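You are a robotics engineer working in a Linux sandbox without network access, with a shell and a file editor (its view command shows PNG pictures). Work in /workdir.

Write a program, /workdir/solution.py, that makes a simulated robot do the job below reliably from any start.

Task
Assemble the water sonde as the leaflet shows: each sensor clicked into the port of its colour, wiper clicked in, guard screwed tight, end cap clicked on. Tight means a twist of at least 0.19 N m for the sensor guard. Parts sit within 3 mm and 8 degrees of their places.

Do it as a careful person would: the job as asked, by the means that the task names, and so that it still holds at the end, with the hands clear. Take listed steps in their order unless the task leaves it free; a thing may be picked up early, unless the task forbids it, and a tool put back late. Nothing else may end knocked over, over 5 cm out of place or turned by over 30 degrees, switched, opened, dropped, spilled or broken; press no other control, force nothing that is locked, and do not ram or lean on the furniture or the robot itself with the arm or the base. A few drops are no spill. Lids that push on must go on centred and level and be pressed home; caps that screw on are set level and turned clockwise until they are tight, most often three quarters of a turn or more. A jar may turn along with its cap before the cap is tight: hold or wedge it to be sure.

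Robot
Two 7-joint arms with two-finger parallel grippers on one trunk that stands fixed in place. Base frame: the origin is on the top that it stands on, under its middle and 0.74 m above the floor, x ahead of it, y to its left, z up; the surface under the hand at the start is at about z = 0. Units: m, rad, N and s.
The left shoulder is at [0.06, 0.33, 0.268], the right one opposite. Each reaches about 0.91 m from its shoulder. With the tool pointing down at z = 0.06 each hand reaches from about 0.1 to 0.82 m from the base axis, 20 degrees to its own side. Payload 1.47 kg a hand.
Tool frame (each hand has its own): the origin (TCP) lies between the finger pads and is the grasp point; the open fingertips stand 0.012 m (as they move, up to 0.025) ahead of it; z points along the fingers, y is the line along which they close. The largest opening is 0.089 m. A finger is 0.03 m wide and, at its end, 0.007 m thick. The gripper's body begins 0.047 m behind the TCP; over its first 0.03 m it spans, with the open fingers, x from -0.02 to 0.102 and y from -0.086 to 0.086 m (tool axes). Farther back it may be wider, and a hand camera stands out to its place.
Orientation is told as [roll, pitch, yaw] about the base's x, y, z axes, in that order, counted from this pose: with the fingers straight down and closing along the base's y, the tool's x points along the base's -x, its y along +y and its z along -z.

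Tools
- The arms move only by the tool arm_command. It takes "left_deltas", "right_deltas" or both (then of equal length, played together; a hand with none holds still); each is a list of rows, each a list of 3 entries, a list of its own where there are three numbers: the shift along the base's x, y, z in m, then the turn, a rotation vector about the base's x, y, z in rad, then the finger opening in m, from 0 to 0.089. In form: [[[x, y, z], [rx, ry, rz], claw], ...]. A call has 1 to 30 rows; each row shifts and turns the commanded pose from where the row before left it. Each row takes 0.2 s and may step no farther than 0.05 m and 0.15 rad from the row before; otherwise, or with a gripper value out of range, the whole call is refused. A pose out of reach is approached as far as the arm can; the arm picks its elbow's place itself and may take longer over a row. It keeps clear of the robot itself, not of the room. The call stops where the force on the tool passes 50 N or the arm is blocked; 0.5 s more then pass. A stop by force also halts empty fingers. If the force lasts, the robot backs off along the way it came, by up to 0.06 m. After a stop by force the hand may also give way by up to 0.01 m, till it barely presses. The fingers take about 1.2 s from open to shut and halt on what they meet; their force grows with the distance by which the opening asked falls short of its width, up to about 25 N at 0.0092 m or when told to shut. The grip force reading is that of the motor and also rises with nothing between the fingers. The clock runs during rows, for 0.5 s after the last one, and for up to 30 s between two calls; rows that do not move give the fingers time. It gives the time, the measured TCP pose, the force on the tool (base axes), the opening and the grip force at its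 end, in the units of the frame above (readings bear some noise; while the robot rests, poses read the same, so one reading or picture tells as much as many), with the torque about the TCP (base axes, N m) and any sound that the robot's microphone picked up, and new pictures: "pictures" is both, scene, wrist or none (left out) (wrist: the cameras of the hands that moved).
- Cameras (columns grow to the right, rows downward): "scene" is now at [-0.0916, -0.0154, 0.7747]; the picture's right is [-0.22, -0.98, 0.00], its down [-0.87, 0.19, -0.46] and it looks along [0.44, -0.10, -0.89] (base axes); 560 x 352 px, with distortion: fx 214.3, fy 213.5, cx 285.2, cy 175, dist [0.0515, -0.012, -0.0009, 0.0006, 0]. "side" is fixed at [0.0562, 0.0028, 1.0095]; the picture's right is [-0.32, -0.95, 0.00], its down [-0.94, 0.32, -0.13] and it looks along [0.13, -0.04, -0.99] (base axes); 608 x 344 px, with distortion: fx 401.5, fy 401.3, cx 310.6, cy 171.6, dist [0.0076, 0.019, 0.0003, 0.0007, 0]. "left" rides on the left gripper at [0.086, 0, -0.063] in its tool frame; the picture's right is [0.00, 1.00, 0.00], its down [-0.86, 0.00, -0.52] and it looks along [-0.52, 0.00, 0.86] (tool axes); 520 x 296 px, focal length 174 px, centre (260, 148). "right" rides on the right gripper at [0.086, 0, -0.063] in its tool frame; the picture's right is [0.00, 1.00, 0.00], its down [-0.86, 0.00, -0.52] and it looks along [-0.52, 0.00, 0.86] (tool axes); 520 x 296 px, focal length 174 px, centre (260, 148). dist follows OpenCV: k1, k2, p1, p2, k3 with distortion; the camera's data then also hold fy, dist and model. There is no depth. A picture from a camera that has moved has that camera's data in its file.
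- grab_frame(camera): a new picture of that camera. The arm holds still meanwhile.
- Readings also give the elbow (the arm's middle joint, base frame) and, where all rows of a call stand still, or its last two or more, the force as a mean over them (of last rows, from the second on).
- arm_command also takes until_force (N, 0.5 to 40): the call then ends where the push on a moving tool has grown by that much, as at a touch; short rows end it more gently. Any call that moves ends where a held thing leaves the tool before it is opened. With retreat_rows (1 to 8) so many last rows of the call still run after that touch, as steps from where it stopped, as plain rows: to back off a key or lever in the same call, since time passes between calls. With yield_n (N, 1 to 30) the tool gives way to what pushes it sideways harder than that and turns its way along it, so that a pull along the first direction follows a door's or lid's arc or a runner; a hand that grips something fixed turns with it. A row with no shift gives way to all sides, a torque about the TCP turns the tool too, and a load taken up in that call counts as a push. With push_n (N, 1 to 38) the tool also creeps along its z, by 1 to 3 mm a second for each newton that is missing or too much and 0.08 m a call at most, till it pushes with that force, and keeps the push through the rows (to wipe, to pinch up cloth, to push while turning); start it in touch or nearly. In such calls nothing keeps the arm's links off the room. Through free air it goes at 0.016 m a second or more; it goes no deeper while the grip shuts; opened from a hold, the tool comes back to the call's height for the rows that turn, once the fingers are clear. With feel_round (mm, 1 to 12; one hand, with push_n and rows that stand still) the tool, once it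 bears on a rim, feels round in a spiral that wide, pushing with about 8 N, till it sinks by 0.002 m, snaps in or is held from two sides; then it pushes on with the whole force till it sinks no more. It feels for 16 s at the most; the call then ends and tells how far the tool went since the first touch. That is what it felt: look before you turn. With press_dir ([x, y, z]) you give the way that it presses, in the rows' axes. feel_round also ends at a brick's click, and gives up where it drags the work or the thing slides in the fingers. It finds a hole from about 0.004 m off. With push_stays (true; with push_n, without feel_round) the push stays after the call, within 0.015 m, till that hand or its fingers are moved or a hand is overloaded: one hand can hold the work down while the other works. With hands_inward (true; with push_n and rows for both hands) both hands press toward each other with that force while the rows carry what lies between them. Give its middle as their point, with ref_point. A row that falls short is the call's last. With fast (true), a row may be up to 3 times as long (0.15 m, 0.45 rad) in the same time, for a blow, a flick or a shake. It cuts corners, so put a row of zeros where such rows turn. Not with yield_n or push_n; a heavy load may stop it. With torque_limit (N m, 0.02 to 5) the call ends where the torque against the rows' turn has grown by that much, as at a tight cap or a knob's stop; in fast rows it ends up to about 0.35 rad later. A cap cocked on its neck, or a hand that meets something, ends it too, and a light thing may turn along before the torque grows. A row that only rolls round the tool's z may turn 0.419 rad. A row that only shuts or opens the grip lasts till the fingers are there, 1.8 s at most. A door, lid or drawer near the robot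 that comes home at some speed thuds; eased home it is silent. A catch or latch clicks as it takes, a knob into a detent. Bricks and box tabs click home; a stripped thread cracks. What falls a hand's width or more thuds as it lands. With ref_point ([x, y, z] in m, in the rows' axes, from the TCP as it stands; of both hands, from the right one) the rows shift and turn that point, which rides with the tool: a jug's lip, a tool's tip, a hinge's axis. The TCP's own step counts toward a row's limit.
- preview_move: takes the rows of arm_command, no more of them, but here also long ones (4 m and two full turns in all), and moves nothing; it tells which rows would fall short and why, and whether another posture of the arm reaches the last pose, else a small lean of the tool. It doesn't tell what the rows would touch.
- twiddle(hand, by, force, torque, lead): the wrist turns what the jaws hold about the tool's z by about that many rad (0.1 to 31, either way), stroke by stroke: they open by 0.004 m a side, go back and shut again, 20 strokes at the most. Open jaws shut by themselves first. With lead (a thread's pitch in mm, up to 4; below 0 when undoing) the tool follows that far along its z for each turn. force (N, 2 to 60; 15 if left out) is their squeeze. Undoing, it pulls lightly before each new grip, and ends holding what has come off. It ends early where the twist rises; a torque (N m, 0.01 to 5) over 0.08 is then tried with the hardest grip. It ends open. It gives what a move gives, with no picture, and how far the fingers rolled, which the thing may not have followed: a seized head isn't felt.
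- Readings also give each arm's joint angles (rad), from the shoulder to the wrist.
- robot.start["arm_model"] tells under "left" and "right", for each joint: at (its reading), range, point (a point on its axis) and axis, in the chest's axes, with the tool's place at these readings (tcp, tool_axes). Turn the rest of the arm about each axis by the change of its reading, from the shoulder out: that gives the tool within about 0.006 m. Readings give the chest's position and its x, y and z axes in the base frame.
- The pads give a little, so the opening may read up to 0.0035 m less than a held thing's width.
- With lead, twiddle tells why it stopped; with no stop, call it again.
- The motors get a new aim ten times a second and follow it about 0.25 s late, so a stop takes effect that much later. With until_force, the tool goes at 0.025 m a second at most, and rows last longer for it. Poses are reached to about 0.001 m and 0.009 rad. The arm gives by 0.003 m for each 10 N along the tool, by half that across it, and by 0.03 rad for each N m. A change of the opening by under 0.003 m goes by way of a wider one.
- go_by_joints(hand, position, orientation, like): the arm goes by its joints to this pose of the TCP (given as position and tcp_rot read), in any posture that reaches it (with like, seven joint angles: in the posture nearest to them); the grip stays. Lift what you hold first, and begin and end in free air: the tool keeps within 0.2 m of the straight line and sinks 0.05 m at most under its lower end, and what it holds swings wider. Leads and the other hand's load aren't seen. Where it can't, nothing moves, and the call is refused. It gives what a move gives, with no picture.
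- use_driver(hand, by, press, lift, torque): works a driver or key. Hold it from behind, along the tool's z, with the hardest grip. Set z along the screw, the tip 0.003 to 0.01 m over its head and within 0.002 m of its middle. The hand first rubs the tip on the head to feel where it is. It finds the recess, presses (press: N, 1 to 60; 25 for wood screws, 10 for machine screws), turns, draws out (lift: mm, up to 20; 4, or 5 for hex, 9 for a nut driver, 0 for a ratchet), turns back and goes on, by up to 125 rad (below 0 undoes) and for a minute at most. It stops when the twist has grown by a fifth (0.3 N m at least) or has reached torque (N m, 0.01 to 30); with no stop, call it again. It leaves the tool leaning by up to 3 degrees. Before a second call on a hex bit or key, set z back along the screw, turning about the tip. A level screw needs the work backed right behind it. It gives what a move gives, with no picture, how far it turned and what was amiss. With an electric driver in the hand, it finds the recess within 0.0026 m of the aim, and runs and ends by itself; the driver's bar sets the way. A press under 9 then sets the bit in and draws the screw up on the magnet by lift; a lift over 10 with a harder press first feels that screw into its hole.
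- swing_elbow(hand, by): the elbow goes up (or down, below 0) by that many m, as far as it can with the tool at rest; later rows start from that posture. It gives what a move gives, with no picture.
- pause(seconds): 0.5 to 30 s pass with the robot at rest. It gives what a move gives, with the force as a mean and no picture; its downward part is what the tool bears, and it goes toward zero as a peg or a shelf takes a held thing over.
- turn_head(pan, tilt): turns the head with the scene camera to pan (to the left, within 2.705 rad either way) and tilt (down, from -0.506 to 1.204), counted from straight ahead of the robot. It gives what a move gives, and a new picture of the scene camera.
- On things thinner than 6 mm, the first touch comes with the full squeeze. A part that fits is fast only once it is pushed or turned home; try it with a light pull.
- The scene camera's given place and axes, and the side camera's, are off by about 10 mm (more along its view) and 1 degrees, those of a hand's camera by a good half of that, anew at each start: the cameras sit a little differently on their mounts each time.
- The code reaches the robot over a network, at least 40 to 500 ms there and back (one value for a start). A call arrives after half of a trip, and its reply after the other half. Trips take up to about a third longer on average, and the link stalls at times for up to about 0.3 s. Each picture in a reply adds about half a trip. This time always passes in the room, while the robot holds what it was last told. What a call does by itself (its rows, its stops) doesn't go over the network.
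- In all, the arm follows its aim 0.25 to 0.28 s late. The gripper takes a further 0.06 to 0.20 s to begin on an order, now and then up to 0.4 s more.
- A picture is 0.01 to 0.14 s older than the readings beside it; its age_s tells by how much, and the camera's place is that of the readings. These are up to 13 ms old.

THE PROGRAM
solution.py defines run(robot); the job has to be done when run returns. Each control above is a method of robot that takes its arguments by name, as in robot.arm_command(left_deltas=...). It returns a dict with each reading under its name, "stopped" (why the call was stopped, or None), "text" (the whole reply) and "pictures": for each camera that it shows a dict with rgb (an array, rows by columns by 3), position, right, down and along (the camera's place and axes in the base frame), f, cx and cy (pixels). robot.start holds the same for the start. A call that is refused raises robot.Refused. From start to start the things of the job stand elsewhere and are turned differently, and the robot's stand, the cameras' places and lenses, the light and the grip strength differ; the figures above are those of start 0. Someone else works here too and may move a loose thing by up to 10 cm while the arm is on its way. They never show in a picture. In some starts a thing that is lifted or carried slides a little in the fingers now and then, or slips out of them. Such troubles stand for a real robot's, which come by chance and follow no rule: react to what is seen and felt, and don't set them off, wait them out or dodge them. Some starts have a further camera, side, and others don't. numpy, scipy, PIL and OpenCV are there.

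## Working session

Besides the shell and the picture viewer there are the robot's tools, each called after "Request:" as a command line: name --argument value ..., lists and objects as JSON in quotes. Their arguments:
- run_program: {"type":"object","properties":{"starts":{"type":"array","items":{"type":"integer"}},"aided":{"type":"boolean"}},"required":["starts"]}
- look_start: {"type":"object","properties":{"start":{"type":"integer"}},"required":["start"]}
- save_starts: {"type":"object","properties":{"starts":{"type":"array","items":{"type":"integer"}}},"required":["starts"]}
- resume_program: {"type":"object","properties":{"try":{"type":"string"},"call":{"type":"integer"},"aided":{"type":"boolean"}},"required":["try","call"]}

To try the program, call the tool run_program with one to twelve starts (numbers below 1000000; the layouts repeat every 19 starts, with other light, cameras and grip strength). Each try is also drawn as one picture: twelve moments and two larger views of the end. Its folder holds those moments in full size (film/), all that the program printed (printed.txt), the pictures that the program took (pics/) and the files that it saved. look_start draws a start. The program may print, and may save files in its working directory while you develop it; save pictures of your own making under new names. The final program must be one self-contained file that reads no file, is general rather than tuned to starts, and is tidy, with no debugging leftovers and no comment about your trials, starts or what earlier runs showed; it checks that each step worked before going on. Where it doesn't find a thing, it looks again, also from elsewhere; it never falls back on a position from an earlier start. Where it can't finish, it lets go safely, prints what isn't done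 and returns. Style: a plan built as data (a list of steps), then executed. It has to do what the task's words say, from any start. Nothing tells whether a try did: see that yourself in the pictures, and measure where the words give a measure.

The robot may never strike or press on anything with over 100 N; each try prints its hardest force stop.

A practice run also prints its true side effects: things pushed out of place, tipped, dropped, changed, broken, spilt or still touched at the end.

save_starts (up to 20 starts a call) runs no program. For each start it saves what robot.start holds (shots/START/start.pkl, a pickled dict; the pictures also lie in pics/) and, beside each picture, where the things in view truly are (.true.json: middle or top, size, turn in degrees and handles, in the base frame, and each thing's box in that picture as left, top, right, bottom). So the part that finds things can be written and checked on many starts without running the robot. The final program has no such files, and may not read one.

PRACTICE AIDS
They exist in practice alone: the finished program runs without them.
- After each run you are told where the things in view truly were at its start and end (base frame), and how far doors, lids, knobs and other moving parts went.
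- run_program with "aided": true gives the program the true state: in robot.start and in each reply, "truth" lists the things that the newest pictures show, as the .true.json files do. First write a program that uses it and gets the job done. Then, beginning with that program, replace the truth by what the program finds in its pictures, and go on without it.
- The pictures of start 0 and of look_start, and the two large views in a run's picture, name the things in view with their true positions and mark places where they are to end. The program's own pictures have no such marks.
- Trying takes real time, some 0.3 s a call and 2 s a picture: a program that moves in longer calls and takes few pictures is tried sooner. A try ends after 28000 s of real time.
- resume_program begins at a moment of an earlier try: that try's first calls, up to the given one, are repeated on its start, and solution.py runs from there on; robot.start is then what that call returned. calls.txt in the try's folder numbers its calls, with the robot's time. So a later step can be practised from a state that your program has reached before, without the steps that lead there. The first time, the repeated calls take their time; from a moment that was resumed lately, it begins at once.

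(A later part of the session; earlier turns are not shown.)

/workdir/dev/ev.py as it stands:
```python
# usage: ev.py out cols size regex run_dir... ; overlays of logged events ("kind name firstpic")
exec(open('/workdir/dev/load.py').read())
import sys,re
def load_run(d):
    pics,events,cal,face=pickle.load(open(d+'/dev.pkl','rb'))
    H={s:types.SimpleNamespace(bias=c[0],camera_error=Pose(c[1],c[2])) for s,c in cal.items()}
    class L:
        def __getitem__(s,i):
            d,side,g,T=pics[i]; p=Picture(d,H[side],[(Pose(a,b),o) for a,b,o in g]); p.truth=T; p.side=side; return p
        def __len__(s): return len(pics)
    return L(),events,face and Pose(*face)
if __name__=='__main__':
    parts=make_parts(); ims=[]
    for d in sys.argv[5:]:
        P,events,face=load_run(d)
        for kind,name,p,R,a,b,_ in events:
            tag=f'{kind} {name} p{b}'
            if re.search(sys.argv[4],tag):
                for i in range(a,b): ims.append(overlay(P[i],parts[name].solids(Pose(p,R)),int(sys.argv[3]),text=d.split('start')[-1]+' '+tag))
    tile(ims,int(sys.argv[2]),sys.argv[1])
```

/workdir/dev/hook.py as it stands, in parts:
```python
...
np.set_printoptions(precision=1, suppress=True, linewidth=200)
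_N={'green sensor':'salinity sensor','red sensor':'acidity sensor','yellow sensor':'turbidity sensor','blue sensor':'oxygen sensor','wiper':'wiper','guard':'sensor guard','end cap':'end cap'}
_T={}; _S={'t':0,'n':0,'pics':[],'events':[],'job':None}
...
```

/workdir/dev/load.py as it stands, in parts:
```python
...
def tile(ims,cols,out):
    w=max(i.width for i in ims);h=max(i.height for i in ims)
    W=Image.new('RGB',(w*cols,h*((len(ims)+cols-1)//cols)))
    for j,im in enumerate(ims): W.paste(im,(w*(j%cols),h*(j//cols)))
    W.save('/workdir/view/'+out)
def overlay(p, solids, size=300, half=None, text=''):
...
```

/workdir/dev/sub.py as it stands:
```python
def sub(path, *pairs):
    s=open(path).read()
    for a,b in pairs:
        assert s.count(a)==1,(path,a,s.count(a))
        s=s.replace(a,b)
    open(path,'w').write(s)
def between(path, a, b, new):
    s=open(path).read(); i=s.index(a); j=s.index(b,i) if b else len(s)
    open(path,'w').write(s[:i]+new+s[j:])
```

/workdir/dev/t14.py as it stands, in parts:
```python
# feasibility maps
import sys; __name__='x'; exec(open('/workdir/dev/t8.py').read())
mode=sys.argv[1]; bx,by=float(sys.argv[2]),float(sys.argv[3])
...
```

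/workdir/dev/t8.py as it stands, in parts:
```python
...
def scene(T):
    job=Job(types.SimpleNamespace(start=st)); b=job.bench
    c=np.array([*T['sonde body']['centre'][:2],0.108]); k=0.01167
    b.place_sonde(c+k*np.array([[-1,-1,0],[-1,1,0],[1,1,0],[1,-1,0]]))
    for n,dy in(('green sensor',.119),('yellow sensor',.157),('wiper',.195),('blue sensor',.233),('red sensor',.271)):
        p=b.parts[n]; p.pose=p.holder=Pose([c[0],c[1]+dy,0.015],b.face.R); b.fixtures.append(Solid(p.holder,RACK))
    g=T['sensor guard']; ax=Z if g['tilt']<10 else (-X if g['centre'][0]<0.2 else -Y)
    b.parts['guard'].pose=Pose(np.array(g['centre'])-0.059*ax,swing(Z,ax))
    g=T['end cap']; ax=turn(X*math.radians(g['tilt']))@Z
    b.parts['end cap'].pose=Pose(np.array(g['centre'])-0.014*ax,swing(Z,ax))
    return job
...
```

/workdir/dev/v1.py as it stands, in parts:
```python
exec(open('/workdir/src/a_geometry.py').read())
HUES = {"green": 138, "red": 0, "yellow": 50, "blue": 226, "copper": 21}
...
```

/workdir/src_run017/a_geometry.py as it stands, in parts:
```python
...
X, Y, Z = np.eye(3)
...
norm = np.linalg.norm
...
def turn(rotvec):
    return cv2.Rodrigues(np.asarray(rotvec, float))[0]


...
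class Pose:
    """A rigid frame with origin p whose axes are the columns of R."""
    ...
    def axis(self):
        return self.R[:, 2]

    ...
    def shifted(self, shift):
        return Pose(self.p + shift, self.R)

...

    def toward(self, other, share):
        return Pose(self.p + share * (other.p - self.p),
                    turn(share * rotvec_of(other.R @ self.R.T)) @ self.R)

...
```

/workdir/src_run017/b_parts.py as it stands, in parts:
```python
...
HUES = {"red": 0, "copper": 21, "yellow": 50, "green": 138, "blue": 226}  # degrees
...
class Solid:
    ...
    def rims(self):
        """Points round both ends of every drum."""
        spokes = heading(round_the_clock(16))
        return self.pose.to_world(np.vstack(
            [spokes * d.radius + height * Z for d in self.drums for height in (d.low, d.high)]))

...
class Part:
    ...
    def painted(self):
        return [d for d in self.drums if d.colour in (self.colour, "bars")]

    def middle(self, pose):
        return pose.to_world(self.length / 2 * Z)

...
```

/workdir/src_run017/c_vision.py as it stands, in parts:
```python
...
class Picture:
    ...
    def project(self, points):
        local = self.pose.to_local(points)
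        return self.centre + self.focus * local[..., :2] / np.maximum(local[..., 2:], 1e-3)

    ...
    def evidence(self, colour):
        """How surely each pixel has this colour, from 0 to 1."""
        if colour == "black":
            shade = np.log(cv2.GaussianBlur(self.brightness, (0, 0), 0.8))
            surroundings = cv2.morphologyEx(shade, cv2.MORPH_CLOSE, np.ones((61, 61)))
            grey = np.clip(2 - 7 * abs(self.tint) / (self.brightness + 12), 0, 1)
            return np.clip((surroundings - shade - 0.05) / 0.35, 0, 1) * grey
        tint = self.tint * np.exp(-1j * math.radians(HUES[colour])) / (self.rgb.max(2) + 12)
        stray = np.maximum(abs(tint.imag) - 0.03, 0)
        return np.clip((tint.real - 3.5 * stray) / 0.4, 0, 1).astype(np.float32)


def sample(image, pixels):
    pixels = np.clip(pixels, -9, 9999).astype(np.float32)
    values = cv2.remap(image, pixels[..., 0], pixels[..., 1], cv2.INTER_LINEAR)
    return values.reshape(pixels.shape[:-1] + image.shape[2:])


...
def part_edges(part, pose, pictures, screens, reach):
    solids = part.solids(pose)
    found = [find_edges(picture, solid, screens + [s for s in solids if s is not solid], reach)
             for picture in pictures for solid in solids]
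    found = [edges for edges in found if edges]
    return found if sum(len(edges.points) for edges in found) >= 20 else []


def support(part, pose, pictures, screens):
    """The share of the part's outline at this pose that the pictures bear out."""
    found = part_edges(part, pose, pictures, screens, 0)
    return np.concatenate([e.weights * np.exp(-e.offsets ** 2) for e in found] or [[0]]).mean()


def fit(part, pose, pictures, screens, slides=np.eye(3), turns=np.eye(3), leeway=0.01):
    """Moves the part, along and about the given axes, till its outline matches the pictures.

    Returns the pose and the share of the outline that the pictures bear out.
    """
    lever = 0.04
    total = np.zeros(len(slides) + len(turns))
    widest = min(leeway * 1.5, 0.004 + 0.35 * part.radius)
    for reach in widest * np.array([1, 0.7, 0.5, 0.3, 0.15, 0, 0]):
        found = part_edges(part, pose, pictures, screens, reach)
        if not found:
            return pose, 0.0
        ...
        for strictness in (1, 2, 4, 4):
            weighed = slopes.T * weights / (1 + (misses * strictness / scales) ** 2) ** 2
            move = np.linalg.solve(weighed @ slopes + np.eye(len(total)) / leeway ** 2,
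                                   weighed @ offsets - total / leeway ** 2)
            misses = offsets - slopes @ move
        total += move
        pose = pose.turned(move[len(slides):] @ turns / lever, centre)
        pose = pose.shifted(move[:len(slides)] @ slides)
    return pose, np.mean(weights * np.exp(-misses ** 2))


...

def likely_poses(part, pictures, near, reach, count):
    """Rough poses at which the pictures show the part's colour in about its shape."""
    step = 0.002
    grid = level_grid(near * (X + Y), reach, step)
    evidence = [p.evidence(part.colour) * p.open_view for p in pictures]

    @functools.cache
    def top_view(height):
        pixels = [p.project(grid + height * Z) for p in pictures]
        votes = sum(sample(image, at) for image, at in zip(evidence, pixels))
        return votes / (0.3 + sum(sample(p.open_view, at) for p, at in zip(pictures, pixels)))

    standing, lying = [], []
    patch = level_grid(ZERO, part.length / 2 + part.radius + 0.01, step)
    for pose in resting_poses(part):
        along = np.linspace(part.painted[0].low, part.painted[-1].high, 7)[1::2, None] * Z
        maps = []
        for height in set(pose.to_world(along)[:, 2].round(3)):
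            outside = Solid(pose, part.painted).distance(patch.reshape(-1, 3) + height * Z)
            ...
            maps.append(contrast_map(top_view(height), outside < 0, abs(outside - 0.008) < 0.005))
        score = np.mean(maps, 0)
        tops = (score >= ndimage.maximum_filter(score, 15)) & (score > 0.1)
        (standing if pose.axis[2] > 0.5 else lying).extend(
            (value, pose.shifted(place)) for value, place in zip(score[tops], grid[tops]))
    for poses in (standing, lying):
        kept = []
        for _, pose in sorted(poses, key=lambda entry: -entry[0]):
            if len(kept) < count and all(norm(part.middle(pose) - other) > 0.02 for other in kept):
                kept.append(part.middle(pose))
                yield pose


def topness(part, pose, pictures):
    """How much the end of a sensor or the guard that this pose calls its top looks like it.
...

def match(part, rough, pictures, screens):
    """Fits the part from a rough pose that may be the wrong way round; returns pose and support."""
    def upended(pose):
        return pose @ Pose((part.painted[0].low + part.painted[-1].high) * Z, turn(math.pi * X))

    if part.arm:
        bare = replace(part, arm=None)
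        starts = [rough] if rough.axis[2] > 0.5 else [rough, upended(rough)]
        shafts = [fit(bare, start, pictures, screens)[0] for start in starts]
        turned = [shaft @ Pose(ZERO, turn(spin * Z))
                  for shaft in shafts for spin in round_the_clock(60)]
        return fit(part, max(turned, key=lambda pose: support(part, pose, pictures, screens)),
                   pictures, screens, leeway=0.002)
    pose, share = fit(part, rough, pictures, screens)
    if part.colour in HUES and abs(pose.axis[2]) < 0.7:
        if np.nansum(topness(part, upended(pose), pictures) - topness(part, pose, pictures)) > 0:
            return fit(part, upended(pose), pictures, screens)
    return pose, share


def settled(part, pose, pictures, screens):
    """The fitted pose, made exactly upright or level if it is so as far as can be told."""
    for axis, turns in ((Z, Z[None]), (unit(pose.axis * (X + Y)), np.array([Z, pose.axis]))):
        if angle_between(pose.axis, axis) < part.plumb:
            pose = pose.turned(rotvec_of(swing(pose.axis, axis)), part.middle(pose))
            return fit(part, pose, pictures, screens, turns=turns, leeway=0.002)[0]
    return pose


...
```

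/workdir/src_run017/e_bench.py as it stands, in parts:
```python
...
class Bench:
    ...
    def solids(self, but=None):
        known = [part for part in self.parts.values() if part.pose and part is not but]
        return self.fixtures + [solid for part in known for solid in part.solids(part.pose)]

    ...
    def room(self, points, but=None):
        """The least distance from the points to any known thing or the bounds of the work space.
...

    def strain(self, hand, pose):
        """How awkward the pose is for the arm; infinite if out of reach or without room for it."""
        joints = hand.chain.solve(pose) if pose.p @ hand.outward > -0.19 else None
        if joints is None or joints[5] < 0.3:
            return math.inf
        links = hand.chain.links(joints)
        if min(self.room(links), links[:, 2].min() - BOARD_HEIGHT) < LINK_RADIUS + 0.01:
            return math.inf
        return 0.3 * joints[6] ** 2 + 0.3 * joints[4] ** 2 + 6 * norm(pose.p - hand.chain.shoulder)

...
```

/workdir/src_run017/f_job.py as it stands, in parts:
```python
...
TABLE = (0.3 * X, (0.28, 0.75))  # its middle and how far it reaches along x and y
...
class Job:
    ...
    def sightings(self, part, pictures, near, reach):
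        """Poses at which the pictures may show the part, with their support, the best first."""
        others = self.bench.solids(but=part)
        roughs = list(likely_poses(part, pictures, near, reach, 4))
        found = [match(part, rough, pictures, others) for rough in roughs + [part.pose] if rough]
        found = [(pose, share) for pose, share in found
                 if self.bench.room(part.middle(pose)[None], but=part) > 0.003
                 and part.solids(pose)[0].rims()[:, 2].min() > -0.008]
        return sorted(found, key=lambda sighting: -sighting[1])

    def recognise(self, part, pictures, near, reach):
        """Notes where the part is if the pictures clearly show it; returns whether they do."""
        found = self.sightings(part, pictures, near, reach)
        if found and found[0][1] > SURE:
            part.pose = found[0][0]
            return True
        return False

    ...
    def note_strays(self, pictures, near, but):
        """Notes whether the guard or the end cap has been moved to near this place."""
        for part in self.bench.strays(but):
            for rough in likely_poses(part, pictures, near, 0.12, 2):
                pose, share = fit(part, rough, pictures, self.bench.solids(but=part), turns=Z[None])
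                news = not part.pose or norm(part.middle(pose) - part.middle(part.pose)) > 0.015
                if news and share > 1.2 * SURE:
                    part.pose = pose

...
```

```bash
cd /workdir
sed -n '/^1828.8/,$p' runs/018_start307/dev.log | grep -v "  see \|there\|inspect\|put" | cut -c1-180 | tail -22; sed -n '/set the guard on its/,/screw the/p' runs/018_start326/dev.log | grep "grasp\|inspect\|put" | cut -c1-180; grep -h "TAKEN\|FEEL" runs/018_*/dev.log | cut -c1-150; grep -c "TAKEN\|FEEL" runs/018_*/dev.log | tr '\n' ' '
```

```text
1828.8 c731 p204 set the guard on its thread
1840.6 c737 p207   found guard at [ 412. -286.   39.] tilt 90.0 | err [ 0.3 -0.5 -0.1] T90 Y90.0
1868.5 c751 p211   grasp right rot [   0.2    0.  -179.3] q [-0.2  0.   0.3  2.7 -0.   0.5  0.1] open 0.0583 foot [59.3  0.   6.5] at [ 412. -285.   39.] tilt 90.0 | err [0.4 0.7 0
1931.7 c773 p216   found guard at [ 413. -285.   39.] tilt 90.0 | err [ 0.6 -0.1  0.1] T90 Y90.0
1959.3 c787 p220   grasp right rot [   0.2    0.2 -179.5] q [-0.1  0.   0.2  2.7 -0.   0.5  0.1] open 0.0584 foot [59.5 -0.   6. ] at [ 413. -285.   39.] tilt 90.0 | err [0.7 0.2 0
2022.5 c809 p225   found guard at [ 412. -287.   39.] tilt 90.0 | err [ 0.2 -0.2 -0.8] T90 Y91.0
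2050.3 c823 p229   grasp right rot [   0.1    0.3 -178.9] q [-0.1 -0.   0.2  2.7 -0.   0.5  0.1] open 0.0565 foot [58.7  0.   6.6] at [ 412. -287.   40.] tilt 90.0 | err [-0.1 -0. 
2089.2 c836 p231 HITCH the guard slipped out of the fingers
2094.4 c838 p231    heard thud
2094.4 c838 p231 set the guard on its thread
2124.8 c851 p237   found guard at [ 361. -446.   29.] tilt 90.0 | err [-0.3 -0.2 -1.4] T90 Y88.0
2152.2 c865 p241   grasp right rot [  0.4   0.5 178.7] q [-0.3 -0.1 -0.1  2.8 -0.   0.4 -0.3] open 0.0569 foot [59.1  0.   6.6] at [ 361. -446.   29.] tilt 90.1 | err [ 0.8 -0.1 -1
2216.6 c887 p246   found guard at [ 412. -284.   39.] tilt 90.0 | err [ 0.5  0.1 -0.9] T90 Y91.0
2244.6 c901 p250   grasp right rot [   0.2    0.2 -178.5] q [-0.1  0.   0.2  2.7 -0.   0.5  0.1] open 0.0565 foot [58.5  0.   6. ] at [ 413. -284.   39.] tilt 90.0 | err [ 0.6 -0.2
2307.6 c923 p255   found guard at [ 413. -284.   39.] tilt 90.0 | err [ 0.7 -0.3 -0.9] T90 Y91.0
2323.7 c929 p257 HITCH the hand met something on its way down to the guard
2328.4 c931 p257 END
 612.0 c280 p88   grasp right rot [ -0.3 -31.1 175.8] q [ 0.1 -0.3  0.7  3.   0.7  1.   0.2] open 0.0588 foot [ 50.9   0.  -24.3] at [ 137. -183.   28.] tilt 90.0 | err [ 0.1 -1.1 
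 627.6 c286 p90   inspect q0.69/0.83 foot moved [-0.6  0.  -0.8] rot 0.3  at [409. 126. 258.] tilt 89.1 | err [ 0.3 -1.1 -0.2] T90 Y90.0
 647.5 c293 p90   put True [0.5 0.5 0.5] F [ 0.2  0.5 -2.8] at [413. 125.  40.] tilt 90.0 | err [-0.3 -0.5 -0. ] T90 Y90.0
 710.0 c318 p97   grasp left rot [ -0.3 -43.7   0.4] q [ 0.3 -0.   0.4  2.8 -2.   0.5 -0.5] open 0.0584 foot [-68.5  -0.   79.6] at [412. 125.  39.] tilt 90.0 | err [0.1 0.4 0.2] T
 736.9 c327 p99   inspect q0.72/0.21 foot moved [6.2 0.  6.7] rot 6.0 TAKEN at [413. 123. 285.] tilt 6.3 | err [0.5 0.1 0.3] T6 Y162.0
 752.6 c332 p101   inspect q0.72/0.60 foot moved [-2.3 -0.  -1.8] rot -1.5 TAKEN at [412. 127. 286.] tilt 1.1 | err [-0.3  1.1 -0.2] T0 Y177.0
 772.1 c339 p101   put True [ 0.3 -0.7  0.4] F [ 0.7  0.6 -2.6] at [412. 125.  69.] tilt 0.6 | err [-0.6  1.3 -0.6] T1 Y177.0
 811.9 c362 p108   grasp left rot [  0.2   0.5 150.1] q [ 0.4 -0.   0.1  2.4  0.   0.7 -0. ] open 0.0592 foot [ -1.6  -0.  106.4] at [413. 124.  69.] tilt 0.2 | err [-0.4 -0.3 -0.3
 824.9 c368 p110   inspect q0.82/0.81 foot moved [ 0.3 -0.  -0.5] rot 0.3  at [301. -44. 286.] tilt 0.6 | err [-0.4  0.5 -0.6] T1 Y132.0
 839.4 c374 p110   put True [-0.2 -1.   3.4] F [-0.3 -0.6 -2.6] at [302. -45. 159.] tilt 0.5 | err [-0.  -0.1 -0.2] T0 Y132.0
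 585.8 c281 p90   inspect q0.73/0.42 foot moved [ 3.5  0.  -1. ] rot 0.6 TAKEN at [304.   9. 286.] tilt 0.8 | err [-0.4  1.2  0.3] T3 Y80.0
 605.0 c285 p90   FEEL [-0.9  3.3  3.6] F [ 0.5  1.  -2.5] at [301.   7. 159.] tilt 0.4 | err [-0.5  2.4  0.5] T0 Y80.0
 725.2 c295 p92   inspect q0.79/0.48 foot moved [-1.3  0.  -1.5] rot 0.5 TAKEN at [ 410. -215.  257.] tilt 90.3 | err [0.8 0.1 0.9] T90 Y90.0
 530.1 c236 p76   inspect q0.66/0.54 foot moved [-2.8  0.   6.9] rot -1.9 TAKEN at [250.  -2. 252.] tilt 2.0 yaw -90 | err [0.  0.4 1.2] T1 Y-89.0
 413.5 c198 p66   inspect q0.74/0.53 foot moved [-0.6  0.   6.7] rot -1.2 TAKEN at [313.  96. 236.] tilt 1.1 | err [ 0.  -0.2  0.7] T0 Y102.0
 736.9 c327 p99   inspect q0.72/0.21 foot moved [6.2 0.  6.7] rot 6.0 TAKEN at [413. 123. 285.] tilt 6.3 | err [0.5 0.1 0.3] T6 Y162.0
 752.6 c332 p101   inspect q0.72/0.60 foot moved [-2.3 -0.  -1.8] rot -1.5 TAKEN at [412. 127. 286.] tilt 1.1 | err [-0.3  1.1 -0.2] T0 Y177.0
runs/018_start304/dev.log:0 runs/018_start305/dev.log:0 runs/018_start306/dev.log:2 runs/018_start307/dev.log:1 runs/018_start308/dev.log:0 runs/018_start309/dev.log:1 runs/018_start310/dev.log:0 runs/018_start311/dev.log:0 runs/018_start312/dev.log:0 runs/018_start313/dev.log:0 runs/018_start322/dev.log:1 runs/018_start326/dev.log:2 
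```

```bash
cd /workdir; cat dev/pv.py | head -20; python dev/pv.py a.png 2 1.3 runs/018_start308 67 71
```

```text
# usage: pv.py out cols scale run_dir i j k ; raw pictures of a run
import sys; _n=__name__; __name__='x'; exec(open('/workdir/dev/ev.py').read())
P,_,_=load_run(sys.argv[4]); s=float(sys.argv[3]); ims=[]
for i in sys.argv[5:]:
    p=P[int(i)]; rgb=p.rgb.copy(); e=cv2.dilate(p.open_view,np.ones((3,3)))-p.open_view; rgb[e>0]=rgb[e>0]*0.5+(0,0,127)
    im=Image.fromarray((255*np.clip(rgb/255,0,1)**0.8).astype(np.uint8)).rotate(180).resize((int(520*s),int(296*s)),Image.LANCZOS); ImageDraw.Draw(im).text((8,8),i,fill=(255,0,0)); ims.append(im)
tile(ims,int(sys.argv[2]),sys.argv[1])
```

View /workdir/view/a.png

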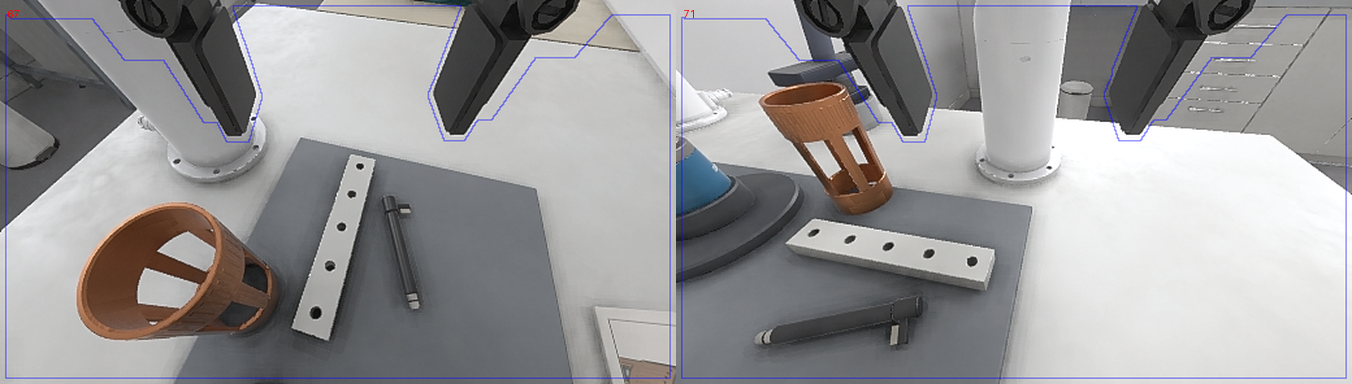

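```bash
cd /workdir; cat dev/ev.py | head -20; python - <<'E'
import glob,re,collections,numpy as np
S=collections.defaultdict(list)
for f in glob.glob('runs/01[568]_*/dev.log'):
    L=open(f).read().split('\n')
    for a,b in zip(L,L[1:]):
        m=re.search(r'see (.*?) (\d\.\d\d).*err \[(.*?)\]',a)
        if m:
            e=np.linalg.norm([float(x) for x in m[3].split()]); n=m[1].split()[-1]
            S[n,'close' if 'found' in b else 'other','ok' if e<6 else 'wrong'].append(float(m[2]))
for k in sorted(S): print(k,len(S[k]),np.percentile(S[k],[0,5,25,50,75,100]).round(2))
E
```

```text
# usage: ev.py out cols size regex run_dir... ; overlays of logged events ("kind name firstpic")
exec(open('/workdir/dev/load.py').read())
import sys,re
def load_run(d):
    pics,events,cal,face=pickle.load(open(d+'/dev.pkl','rb'))
    H={s:types.SimpleNamespace(bias=c[0],camera_error=Pose(c[1],c[2])) for s,c in cal.items()}
    class L:
        def __getitem__(s,i):
            d,side,g,T=pics[i]; p=Picture(d,H[side],[(Pose(a,b),o) for a,b,o in g]); p.truth=T; p.side=side; return p
        def __len__(s): return len(pics)
    return L(),events,face and Pose(*face)
if __name__=='__main__':
    parts=make_parts(); ims=[]
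    for d in sys.argv[5:]:
        P,events,face=load_run(d)
        for kind,name,p,R,a,b,_ in events:
            tag=f'{kind} {name} p{b}'
            if re.search(sys.argv[4],tag):
                for i in range(a,b): ims.append(overlay(P[i],parts[name].solids(Pose(p,R)),int(sys.argv[3]),text=d.split('start')[-1]+' '+tag))
    tile(ims,int(sys.argv[2]),sys.argv[1])
('cap', 'close', 'ok') 16 [0.74 0.75 0.79 0.82 0.83 0.88]
('cap', 'other', 'ok') 23 [0.76 0.76 0.81 0.86 0.9  0.94]
('cap', 'other', 'wrong') 135 [0.   0.   0.18 0.24 0.31 0.96]
('guard', 'close', 'ok') 39 [0.66 0.76 0.8  0.84 0.88 0.91]
('guard', 'other', 'ok') 102 [0.   0.   0.   0.81 0.87 0.97]
('guard', 'other', 'wrong') 8 [0.59 0.6  0.72 0.78 0.81 0.87]
('sensor', 'close', 'ok') 150 [0.66 0.73 0.84 0.88 0.9  0.93]
('sensor', 'other', 'ok') 172 [0.47 0.71 0.81 0.85 0.88 0.94]
('sensor', 'other', 'wrong') 7 [0.12 0.13 0.36 0.58 0.8  0.86]
('wiper', 'close', 'ok') 14 [0.82 0.83 0.86 0.9  0.9  0.91]
('wiper', 'close', 'wrong') 6 [0.52 0.52 0.53 0.53 0.53 0.54]
('wiper', 'other', 'ok') 21 [0.83 0.84 0.86 0.88 0.89 0.91]
('wiper', 'other', 'wrong') 34 [0.11 0.23 0.42 0.47 0.53 0.67]
```

```bash
cd /workdir; python - <<'E'
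exec(open('dev/sub.py').read())
between('src/c_vision.py','''        """How surely each pixel has this colour, from 0 to 1."""''','''        tint = self.tint * np.exp''','''        """How much each pixel looks like this colour, whatever the light."""
        if colour == "black":
            return np.log(300 / cv2.GaussianBlur(self.brightness, (0, 0), 0.8))
''')
sub('src/c_vision.py',('''def likely_poses(part, pictures, near, reach, count):
    """Rough poses at which the pictures show the part's colour in about its shape."""
''','''def likely_poses(part, pictures, near, reach, count, is_free):
    """Rough poses in free places at which the pictures show the part's colour in about its shape."""
'''),
('''    evidence = [p.evidence(part.colour) * p.open_view for p in pictures]

''','''    evidence = [p.evidence(part.colour) * p.open_view for p in pictures]
    too_broad = np.ones((round((2.4 * part.radius + 0.012) / step),) * 2)

    def vote(image, pixels):
        return np.tanh(2 * cv2.morphologyEx(sample(image, pixels), cv2.MORPH_TOPHAT, too_broad))

'''),
("votes = sum(sample(image, at) for image, at in zip(evidence, pixels))","votes = sum(map(vote, evidence, pixels))"),
('''            if len(kept) < count and all(norm(part.middle(pose) - other) > 0.02 for other in kept):
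                kept.append(part.middle(pose))
''','''            place = part.middle(pose)
            if len(kept) < count and all(norm(place - other) > 0.02 for other in kept) and is_free(place):
                kept.append(place)
'''))
E
cat > dev/t18.py <<'E'
import sys; __name__='x'; exec(open('/workdir/dev/ev.py').read()); exec(open('/workdir/dev/t8.py').read())
N={'green sensor':'salinity sensor','red sensor':'acidity sensor','yellow sensor':'turbidity sensor','blue sensor':'oxygen sensor','wiper':'wiper','guard':'sensor guard','end cap':'end cap'}
def replay(d,pat):
    P,events,face=load_run(d); job=scene(P[len(P)-1].truth)
    for kind,name,p,R,a,b,poses in events:
        if kind=='see' and re.search(pat,f'{name} p{b}'):
            for q in job.parts.values(): q.pose=Pose(*poses[q.name]) if q.name in poses else None
            part=job.parts[name]; part.pose=None
            pics=[P[i] for i in range(a,b)]; t=pics[-1].truth[N[name]]; c=np.array(t['centre'])
            vis=sum(sample(p.open_view,p.project(c[None]))[0]>0.5 for p in pics)
            if vis: yield job,part,pics,t,c,vis,b
if sys.argv[0].endswith('t18.py'):
  for d in sys.argv[2:]:
    out=d[-3:]+':'
    for job,part,pics,t,c,vis,b in replay(d,sys.argv[1]):
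        args=TABLE if len(pics)==2 else (c+[0.03,0.03,0],0.16)
        L=list(likely_poses(part,pics,*args,8,lambda pl:job.bench.room(pl[None],but=part)>0.003))
        L=[l for l in L if (l.axis[2]>.5)==(t['tilt']<45)]
        r=[i for i,l in enumerate(L) if norm((part.middle(l)-c)[:2])<0.025]
        out+=' %s%s%d=%s'%(part.name[0],'s' if len(pics)==2 else 'c',vis,r[0] if r else 'X')
    print(out,flush=True)
E
export OMP_NUM_THREADS=1; python dev/t18.py 'cap|wiper' runs/018_start308 runs/016_* & python dev/t18.py 'cap|wiper' runs/018_start30[45679] runs/018_start3[12]* runs/015_*; wait
```

```text
304: es2=X wc3=0 wc3=0 es1=2 es1=0 es2=0 ec1=0 ec2=1 ec3=0 ec1=2 ec2=X ec3=1 ec3=0
305: es2=1 es1=1 wc3=0 wc3=0 es2=1 es1=2 es1=0 ec3=0
306: es2=0 wc3=0 wc3=0 ec3=0 es2=0 ec3=0
307: es2=0 wc3=0 wc3=0 ec3=1
309: wc3=0 wc3=0 es2=0 es1=2 es1=3 ec3=0 ec3=0 es2=0 es1=2 es1=1 ec3=0
310: es2=1 wc3=0 wc3=0 es2=1 es1=0 ec3=0
311: wc3=1 wc3=0 es2=0 es1=X ec3=0
308: es2=0 wc3=0 wc3=1 wc2=0 ws2=0 wc2=0 ws1=3 wc2=0 ws1=1 wc2=0 ws2=0 wc2=0 ws2=1 wc2=0 wc2=0 wc3=0 wc2=0 wc2=6 wc1=4 wc2=0 wc2=0 ws2=1 wc2=0 wc2=0 wc2=0 wc2=0 wc2=0 wc2=0 wc2=0 wc3=0 wc3=0 ws2=3 wc3=0
t11: es2=0 wc3=0
312: es2=1 wc3=0 wc3=0 ec3=0
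t13: es2=0 wc3=0
313: es2=0 wc3=0 wc3=0 ec3=0
t15: es2=0 wc3=0
rt5: es2=5 wc3=0
322: es2=0 wc3=0 wc3=0 ec3=0 ec3=0
rt7: es2=0 wc3=0
326: es2=0 wc3=0 wc3=0 ec3=0
rt9: es2=0 wc3=0
rt2: es2=0 wc3=0 wc3=0 ec1=0 ec1=0 ec1=5 es2=0 es1=2 es1=4 ec3=0 ec3=0 ec3=0 ec3=0 ec3=0
rt3: es2=0 wc3=0 wc3=0 ec1=1 ec1=1 ec1=1 ec1=2 ec1=1 ec1=1 ec1=2 ec1=1 ec1=1 ec3=0
rt4: es2=0 wc3=0 wc3=1 ec1=0 ec1=0 ec1=0 ec1=0 ec1=0 ec1=0 ec1=0 ec1=0 ec1=0 ec1=0 ec1=0 ec1=0 ec1=0 ec1=0 ec1=0 ec1=0 ec1=0 ec1=0 ec3=0
```

```bash
cd /workdir; python - <<'E'
exec(open('dev/sub.py').read())
between('src/f_job.py','''        others = self.bench.solids(but=part)
        roughs''','''    def recognise''','''        roughs = likely_poses(part, pictures, near, reach, 5, self.bench.may_rest)
        found = [match(part, rough, pictures, self.bench.solids(but=part))
                 for rough in [*roughs, part.pose] if rough]
        return sorted(((pose, share) for pose, share in found if self.bench.may_rest(part, pose)),
                      key=lambda sighting: -sighting[1])

''')
sub('src/f_job.py',("likely_poses(part, pictures, near, 0.12, 2)","likely_poses(part, pictures, near, 0.12, 2, self.bench.may_rest)"))
sub('src/c_vision.py',('''count, is_free):
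    """Rough poses in free places at which the pictures show the part's colour in about its shape."""''','''count, possible):
    """Rough, possible poses at which the pictures show the part's colour in about its shape."""'''),
('''            place = part.middle(pose)
            if len(kept) < count and all(norm(place - other) > 0.02 for other in kept) and is_free(place):
                kept.append(place)
''','''            if len(kept) == count:
                break
            if all(norm(part.middle(pose) - other) > 0.02 for other in kept) and possible(part, pose):
                kept.append(part.middle(pose))
'''))
sub('src/e_bench.py',('''    def strain(self''','''    def may_rest(self, part, pose):
        """Whether the part can be at this pose: in free space and not sunk into the table."""
        return (self.room(part.middle(pose)[None], but=part) > 0.003
                and part.solids(pose)[0].rims()[:, 2].min() > -0.005)

    def strain(self'''))
E
cat > dev/t19.py <<'E'
exec(open('/workdir/dev/t18.py').read())
for d in sys.argv[2:]:
    out=d[-3:]+':'
    for job,part,pics,t,c,vis,b in replay(d,sys.argv[1]):
        if vis<2 and len(pics)>2: continue
        args=TABLE if len(pics)==2 else (c+[0.03,0.03,0],0.16)
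        F=job.sightings(part,pics,*args); e=[norm(part.middle(p)+(0.0075*p.R[:,0] if part.arm else 0)-c) for p,q in F]
        good=[(q,x) for (p,q),x in zip(F,e) if x<0.02]; bad=[q for (p,q),x in zip(F,e) if x>=0.02]
        out+=' %d%s%d=%s/%.0f'%(b,'s' if len(pics)==2 else 'c',vis,'%.0f(%.0f)'%(good[0][0]*100,good[0][1]*1e3) if good else 'X',100*max(bad+[0]))
    print(out,flush=True)
E
export OMP_NUM_THREADS=1; (python dev/t19.py 'wiper p([6-9].|1[01].)$' runs/018_start308;  python dev/t19.py cap runs/016_* runs/018_start308) > /tmp/a & python dev/t19.py 'cap' runs/018_start30[45679] runs/018_start3[12]* runs/015_*; wait; cat /tmp/a
```

```text
304: 16s2=X/16 95s1=97(5)/29 99s1=96(12)/27 101s2=52(7)/25 110c2=89(1)/21 113c3=85(1)/11 122c2=X/28 125c3=78(2)/37 128c3=83(1)/14
305: 18s2=71(2)/23 20s1=78(4)/38 97s2=58(3)/20 99s1=77(3)/20 101s1=79(4)/16 104c3=34(9)/11
306: 18s2=90(2)/38 96c3=80(3)/22 98s2=86(1)/12 101c3=X/35
307: 18s2=78(4)/31 116c3=53(3)/25
309: 95s2=71(3)/26 97s1=91(4)/27 99s1=84(2)/21 102c3=79(1)/32 108c3=22(18)/14 110s2=72(4)/19 112s1=76(0)/27 114s1=79(1)/21 117c3=83(0)/18
310: 18s2=84(2)/37 102s2=78(2)/8 106s1=74(4)/21 109c3=75(2)/13
311: 93s2=87(2)/12 95s1=X/40 98c3=83(1)/13
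312: 18s2=82(1)/25 96c3=83(2)/18
313: 18s2=91(3)/27 96c3=82(2)/13
322: 18s2=92(2)/18 98c3=90(1)/34 101c3=37(9)/15
326: 18s2=58(10)/21 116c3=38(9)/13
rt2: 18s2=84(1)/28 106c1=83(5)/41 107c1=78(7)/20 108c1=X/0 116s2=81(1)/13 118s1=70(9)/27 120s1=84(2)/24 123c3=X/28 126c3=X/30 129c3=X/30 136c3=81(1)/13 139c3=82(1)/13
rt3: 18s2=84(2)/14 82c1=88(5)/0 83c1=85(6)/0 84c1=86(6)/19 89c1=33(14)/21 90c1=84(8)/21 91c1=91(8)/20 96c1=87(7)/21 97c1=87(4)/0 98c1=87(7)/0 135c3=85(1)/18
rt4: 16s2=90(1)/53 97c1=94(4)/28 98c1=95(5)/17 99c1=93(4)/21 100c1=94(4)/31 101c1=94(5)/22 102c1=94(4)/29 103c1=93(3)/18 104c1=93(6)/27 105c1=96(5)/19 106c1=94(4)/28 107c1=94(4)/22 108c1=92(4)/27 109c1=94(4)/19 110c1=93(3)/23 111c1=94(4)/24 116c1=85(8)/4 117c1=95(6)/1 118c1=92(6)/6 144c3=83(1)/28
308: 70c3=89(9)/39 73c2=69(11)/65 75s2=58(5)/55 81c2=76(1)/37 83s1=83(14)/39 86c2=81(1)/64 88s1=92(4)/49 91c2=78(0)/40 93s2=59(13)/55 96c2=79(0)/40 98s2=X/58 101c2=74(14)/39 104c2=77(1)/37 107c3=57(16)/48 110c2=62(15)/54 116c2=X/47
t11: 16s2=85(10)/25
t13: 18s2=75(4)/46
t15: 18s2=87(2)/42
rt5: 16s2=X/23
rt7: 16s2=94(1)/26
rt9: 18s2=91(2)/24
308: 16s2=82(3)/6
```

```bash
cd /workdir; cat > dev/t20.py <<'E'
exec(open('/workdir/dev/t18.py').read())
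ims=[]
for d,n in (('018_start305',104),('018_start306',101),('018_start309',108),('018_start326',116),('015_start2',126)):
    for job,part,pics,t,c,vis,b in replay('runs/'+d,f'cap p{n}$'):
        L=list(likely_poses(part,pics,c+[0.03,0.03,0],0.16,5,job.bench.may_rest)); r=min(L,key=lambda l:norm(part.middle(l)-c))
        S=job.bench.solids(but=part)
        a=fit(part,r,pics,S); l=fit(part,r,pics,S,np.array([X,Y]),Z[None]); b2=fit(part,l[0],pics,S); b3=fit(part,l[0],pics,S,leeway=0.004)
        print(d,t['tilt'],(part.middle(r)-c)*1e3,*[((part.middle(p)-c)*1e3,round(q,2)) for p,q in (a,l,b2,b3)])
        ims+=[overlay(pics[1],part.solids(r),200),overlay(pics[1],part.solids(a[0]),200)]
tile(ims,6,'a.png')
E
OMP_NUM_THREADS=1 python dev/t20.py | sed 's/np.float64//g;s/array//g'
```

```text
018_start305 0 [-12.  -6.   0.] (([-7.72, -4.01, -1.92]), (0.34)) (([1.15, 0.2 , 0.  ]), (0.77)) (([ 1.56, -0.04, -0.03]), (0.79)) (([ 1.59, -0.07, -0.04]), (0.79))
018_start306 0 [-12. -10.   0.] (([-17.91,  -9.84,  -3.48]), (0.34)) (([-16.89,  -7.77,   0.  ]), (0.25)) (([-18.46,  -9.3 ,  -4.03]), (0.35)) (([-19.23,  -8.24,  -3.67]), (0.3))
018_start309 0 [-14.   2.   0.] (([-13.98,  -1.93,  -6.  ]), (0.3)) (([-0.69,  0.39,  0.  ]), (0.74)) (([0.1 , 0.06, 0.73]), (0.78)) (([0.16, 0.11, 0.87]), (0.78))
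018_start326 0 [ -8. -12.   0.] (([-4.01, -8.06, -1.07]), (0.38)) (([0.3 , 0.35, 0.  ]), (0.69)) (([1.21, 0.07, 1.24]), (0.77)) (([1.22, 0.09, 1.36]), (0.77))
015_start2 0 [-12. -10.   0.] (([-17.45,  -9.37,  -6.39]), (0.3)) (([-16.89,  -9.44,   0.  ]), (0.26)) (([-17.55,  -6.39,   0.25]), (0.37)) (([-17.31,  -9.61,  -4.37]), (0.29))
```

View /workdir/view/a.png

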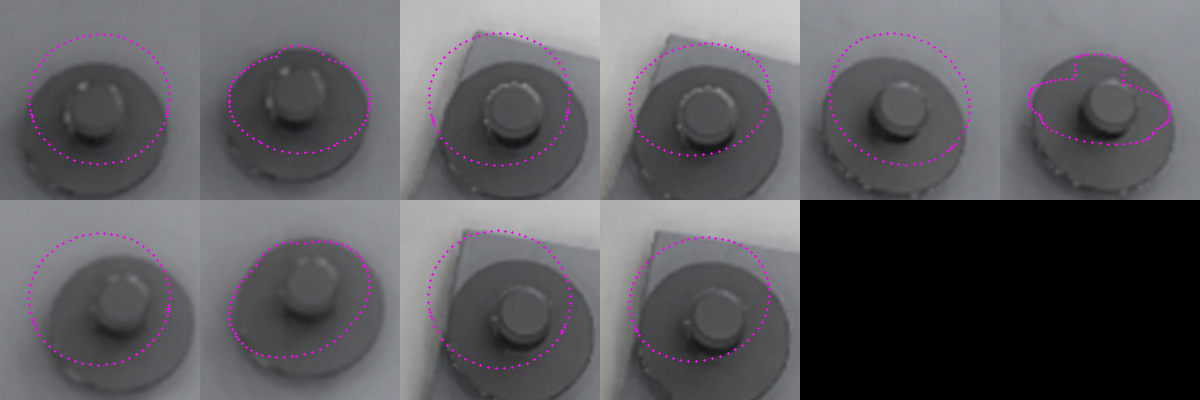

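```bash
cd /workdir; python - <<'E'
exec(open('dev/sub.py').read())
sub('src/b_parts.py',('''        return [d for d in self.drums if d.colour in (self.colour, "bars")]
''','''        """The drums that make up its bulk and show its colour."""
        return [d for d in self.drums
                if d.colour in (self.colour, "bars") and d.radius > self.radius / 2]
'''))
between('src/c_vision.py','def match(','def settled(','''def match(part, rough, pictures, screens):
    """Fits the part from a rough pose that may be the wrong way round; returns pose and support."""
    def upended(pose):
        return pose @ Pose((part.painted[0].low + part.painted[-1].high) * Z, turn(math.pi * X))

    bare = replace(part, arm=None)
    centred = fit(bare, rough, pictures, screens, slides=np.array([X, Y]), turns=Z[None])[0]
    pose, share = max((fit(bare, start, pictures, screens) for start in (rough, centred)),
                      key=lambda found: found[1])
    lies = abs(pose.axis[2]) < 0.7
    if part.arm:
        starts = [pose.spun(angle) for angle in round_the_clock(60)]
        if lies:
            level = pose.spun(math.atan2(-pose.R[2, 0], pose.R[2, 1]))
            starts = [end.spun(angle).shifted(shift * pose.axis) for end in (level, upended(level))
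                      for angle in round_the_clock(2) for shift in np.linspace(-0.02, 0.02, 21)]
        best = max(starts, key=lambda start: support(part, start, pictures, screens))
        return fit(part, best, pictures, screens, leeway=0.002)
    if lies and part.colour in HUES:
        if np.nansum(topness(part, upended(pose), pictures) - topness(part, pose, pictures)) > 0:
            return fit(part, upended(pose), pictures, screens)
    return pose, share


''')
sub('src/a_geometry.py',('''    def toward(self''','''    def spun(self, angle):
        """Turned about its own z axis."""
        return Pose(self.p, self.R @ turn(angle * Z))

    def toward(self'''))
E
export OMP_NUM_THREADS=1; (python dev/t19.py 'wiper p([6-9].|1[0-9].)$' runs/018_start308;  python dev/t19.py cap runs/016_* runs/018_start308) > /tmp/a & python dev/t19.py 'cap' runs/018_start30[45679] runs/018_start3[12]* runs/015_start2; wait; cat /tmp/a
```

```text
304: 16s2=85(5)/39 95s1=97(4)/32 99s1=X/41 101s2=87(2)/24 110c2=89(1)/14 113c3=85(1)/6 122c2=X/47 125c3=79(2)/25 128c3=84(2)/13
305: 18s2=71(2)/25 20s1=75(7)/24 97s2=68(2)/28 99s1=78(7)/39 101s1=76(15)/30 104c3=79(2)/0
306: 18s2=90(2)/39 96c3=79(2)/15 98s2=85(1)/42 101c3=76(2)/11
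307: 18s2=79(4)/54 116c3=79(1)/29
309: 95s2=71(4)/36 97s1=91(5)/50 99s1=46(19)/34 102c3=78(1)/30 108c3=79(1)/17 110s2=72(3)/35 112s1=76(0)/38 114s1=80(6)/33 117c3=83(0)/23
310: 18s2=84(2)/40 102s2=78(2)/26 106s1=74(3)/33 109c3=74(2)/0
311: 93s2=88(2)/30 95s1=X/40 98c3=84(1)/9
312: 18s2=81(1)/55 96c3=83(1)/17
313: 18s2=91(3)/25 96c3=82(2)/16
322: 18s2=93(2)/43 98c3=90(1)/33 101c3=89(0)/16
326: 18s2=81(2)/38 116c3=78(2)/0
rt2: 18s2=86(1)/28 106c1=82(4)/0 107c1=79(10)/44 108c1=86(1)/53 116s2=81(1)/29 118s1=49(19)/22 120s1=83(4)/31 123c3=78(1)/13 126c3=76(2)/12 129c3=79(1)/15 136c3=81(1)/17 139c3=82(2)/13
308: 70c3=85(2)/55 73c2=76(1)/65 75s2=54(8)/57 81c2=74(1)/36 83s1=73(16)/42 86c2=77(1)/62 88s1=90(3)/79 91c2=75(1)/52 93s2=56(9)/59 96c2=76(1)/36 98s2=66(3)/53 101c2=74(1)/38 104c2=75(1)/35 107c3=56(4)/50 110c2=54(10)/55 116c2=X/42 125c2=81(3)/57 128c2=77(1)/38 145s2=51(7)/54 151c2=57(9)/51 154c2=57(16)/62 160c2=48(9)/49 166c2=50(16)/49 171c2=57(15)/39 176c2=53(15)/37 180c2=52(17)/37 183c3=57(11)/37 186c3=64(1)/46 188s2=55(10)/61 191c3=68(4)/38
t11: 16s2=85(10)/37
t13: 18s2=81(2)/46
t15: 18s2=87(2)/30
rt5: 16s2=83(4)/33
rt7: 16s2=94(1)/38
rt9: 18s2=91(2)/24
308: 16s2=82(3)/37
```

```bash
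cd /workdir; python - <<'E'
exec(open('dev/sub.py').read())
between('src/c_vision.py','def support(','def fit(','''def support(part, pose, pictures, screens):
    """The share of the part's outline at this pose that the pictures bear out.

    What is borne out on one side of the part only does not count, as any long border gives that.
    """
    found = part_edges(part, pose, pictures, screens, 0)
    total = 0.0
    for edges in found:
        borne = edges.weights * np.exp(-edges.offsets ** 2)
        total += borne.sum() - norm((borne - borne.mean()) @ edges.across)
    return total / max(1, sum(len(edges.points) for edges in found))


''')
sub('src/c_vision.py',('''    return pose, np.mean(weights * np.exp(-misses ** 2))''','''    return pose, support(part, pose, pictures, screens)'''),
("Returns the pose and the share of the outline that the pictures bear out.","Returns the pose and its support."))
E
export OMP_NUM_THREADS=1; (python dev/t19.py 'wiper p([6-9].|1[0-9].)$' runs/018_start308;  python dev/t19.py 'cap' runs/018_start30[45679] ) > /tmp/a & python dev/t19.py 'guard|sensor' runs/018_start30[48] runs/016_start{7,11,13}; wait; cat /tmp/a; sed -n '/click the end cap/,$p' runs/018_start304/dev.log | cut -c1-150 | grep -v there
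```

```text
304: 16s2=85(2)/39 16s2=88(2)/28 16s2=88(2)/39 16s2=89(2)/47 16s2=80(3)/33 19c3=82(1)/5 19c3=87(1)/8 19c3=82(1)/0 19c3=75(1)/17 22c3=88(1)/20 34c3=91(1)/5 46c3=87(1)/0 58c3=92(1)/7 82c3=71(1)/13
308: 16s2=79(1)/42 16s2=61(5)/35 16s2=81(1)/41 16s2=69(1)/42 16s2=87(1)/31 19c3=76(0)/0 19c3=92(0)/24 19c3=84(0)/0 19c3=76(0)/14 22c3=85(0)/0 34c3=89(0)/13 46c3=88(0)/0 58c3=87(0)/13
rt7: 16s2=73(2)/38 16s2=67(3)/27 16s2=79(2)/45 16s2=75(3)/45 16s2=76(1)/33 19c3=90(1)/1 19c3=85(1)/20 19c3=86(1)/0 19c3=75(1)/13 22c3=89(1)/0 29c2=49(2)/11 32c3=63(1)/25 35c3=64(1)/12 38c3=63(1)/12 41c3=64(1)/12 44c3=63(2)/11 47c3=64(1)/11
t11: 16s2=90(2)/39 16s2=88(3)/33 16s2=52(6)/40 16s2=89(2)/42 16s2=81(6)/32 19c3=83(1)/6 19c3=89(1)/12 19c3=83(0)/0 19c3=77(1)/10 22c3=88(1)/0 34c3=88(1)/0 41c3=76(1)/9 44c3=62(2)/0
t13: 18s2=86(1)/33 18s2=80(2)/28 18s2=86(1)/22 18s2=84(2)/23 18s2=83(1)/3 21c3=80(1)/21 21c3=90(1)/14 21c3=81(1)/5 21c3=75(1)/18 24c3=86(1)/0 36c3=89(1)/15 43c3=71(2)/7 46c3=70(2)/10
308: 70c3=81(2)/51 73c2=65(1)/53 75s2=36(14)/50 81c2=59(1)/25 83s1=70(1)/31 86c2=69(1)/51 88s1=85(3)/64 91c2=67(1)/50 93s2=35(6)/49 96c2=63(1)/30 98s2=56(3)/55 101c2=62(5)/27 104c2=63(1)/30 107c3=38(11)/44 110c2=49(12)/44 116c2=X/37 125c2=77(3)/32 128c2=71(1)/20 145s2=42(7)/47 151c2=52(9)/32 154c2=47(16)/51 160c2=41(8)/42 166c2=39(12)/44 171c2=47(15)/23 176c2=39(11)/40 180c2=37(9)/50 183c3=51(11)/30 186c3=59(1)/43 188s2=37(10)/50 191c3=60(2)/32
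304: 16s2=82(3)/22 95s1=97(3)/23 99s1=X/24 101s2=81(2)/15 110c2=83(1)/11 113c3=79(1)/0 122c2=X/38 125c3=66(2)/14 128c3=74(2)/1
305: 18s2=53(2)/22 20s1=59(7)/11 97s2=54(2)/16 99s1=69(7)/41 101s1=64(15)/10 104c3=66(2)/0
306: 18s2=84(2)/27 96c3=73(2)/3 98s2=77(1)/30 101c3=61(2)/1
307: 18s2=70(4)/45 116c3=64(1)/19
309: 95s2=65(4)/28 97s1=84(5)/43 99s1=38(19)/25 102c3=64(1)/21 108c3=64(1)/4 110s2=67(3)/27 112s1=73(0)/27 114s1=67(6)/21 117c3=71(0)/5
 821.6 c379 p91 click the end cap on
 836.8 c385 p93   see end cap  
 846.5 c391 p95   see end cap 0.13 at [286. 138.  21.] tilt 4.1 | err [ 97.6 521.7  -2.8] T0 Y-56.0
 854.0 c397 p97   see end cap  
 868.3 c403 p99   see end cap 0.28 at [277. 159.  30.] tilt 6.5 | err [ 89.2 542.8   6.4] T0 Y-56.0
 882.0 c409 p101   see end cap 0.24 0.12 0.10 at [272.  41.  31.] tilt 3.7 | err [ 83.6 425.4   6.8] T0 Y-56.0
 898.5 c416 p104   see end cap 0.17 0.13 0.00 at [277.  28.  25.] tilt 2.8 | err [ 88.8 411.5   0.5] T0 Y-56.0
 913.0 c422 p107   see end cap 0.20 0.18 0.16 at [193. 182.  15.] tilt 4.7 | err [  4.8 566.4  -8.9] T0 Y-56.0
 929.4 c429 p110   see end cap 0.23 0.20 0.00 at [ 439. -375.   20.] tilt 7.3 | err [251.2   8.7  -3.8] T0 Y-56.0
 942.2 c435 p113   see end cap 0.12 at [ 187. -242.   22.] tilt 32.5 | err [ -1.3 142.2  -1.7] T0 Y-56.0
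 957.6 c442 p116   see end cap 0.22 0.15 0.00 at [235. 194.  19.] tilt 7.1 | err [ 47.4 577.7  -5.1] T0 Y-56.0
 974.1 c449 p119   see end cap 0.26 0.25 0.14 at [192. 192.  17.] tilt 8.9 | err [  4.5 576.   -6.8] T0 Y-56.0
 989.4 c456 p122   see end cap 0.30 0.27 0.20 at [ 307. -408.   19.] tilt 50.1 | err [118.8 -24.4  -4.6] T0 Y-56.0
 996.9 c457 p122    ELBOW right [-0.0815, -0.1843, 0.4867]
 999.3 c458 p122    ELBOW right [-0.0726, -0.1499, 0.4628]
1003.1 c460 p123    ELBOW right [-0.1232, -0.1933, 0.4588]
1006.9 c463 p125   see end cap 0.78 0.26 0.14 at [ 190. -386.   24.] tilt 4.6 | err [ 1.7 -1.7 -0.2] T0 Y-56.0
1012.3 c464 p125    ELBOW right [-0.0961, -0.1979, 0.4826]
1020.6 c469 p128   see end cap 0.83 0.82 0.34 at [ 189. -384.   24.] tilt 0.2 | err [ 1.3 -0.4  0.4] T0 Y-56.0
1020.6 c469 p128   found end cap at [ 189. -384.   24.] tilt 0.0 | err [ 1.3 -0.4  0.4] T0 Y-56.0
1045.9 c483 p132   grasp right rot [ -0.3 -23.  150.3] q [-0.4 -0.5 -0.   3.   0.   1.   0.1] open 0.0214 foot [11.4  0.  44.2] at [ 189. -385.   24.]
1062.9 c489 p134   inspect q0.67/0.74 foot moved [ 1.1 -0.  -0.6] rot 3.3  at [247. -93. 251.] tilt 0.4 | err [0.  0.4 0.1] T0 Y19.0
1073.9 c495 p134    heard snap
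1073.9 c495 p134   put True [-0.7  0.3 -0.5] F [-3.3  0.6  1.8] at [252. -95. 222.] tilt 0.5 | err [ 0.4  0.3 -0.1] T0 Y19.0
1087.7 c503 p137   seat q0.89 end cap [-0.1 -0.7 -0.2] at [253. -96. 222.] tilt 1.6 | err [ 0.8 -0.8  0.1] T0 Y19.0
1087.7 c503 p137 take the hands away
1093.6 c504 p137 END
```

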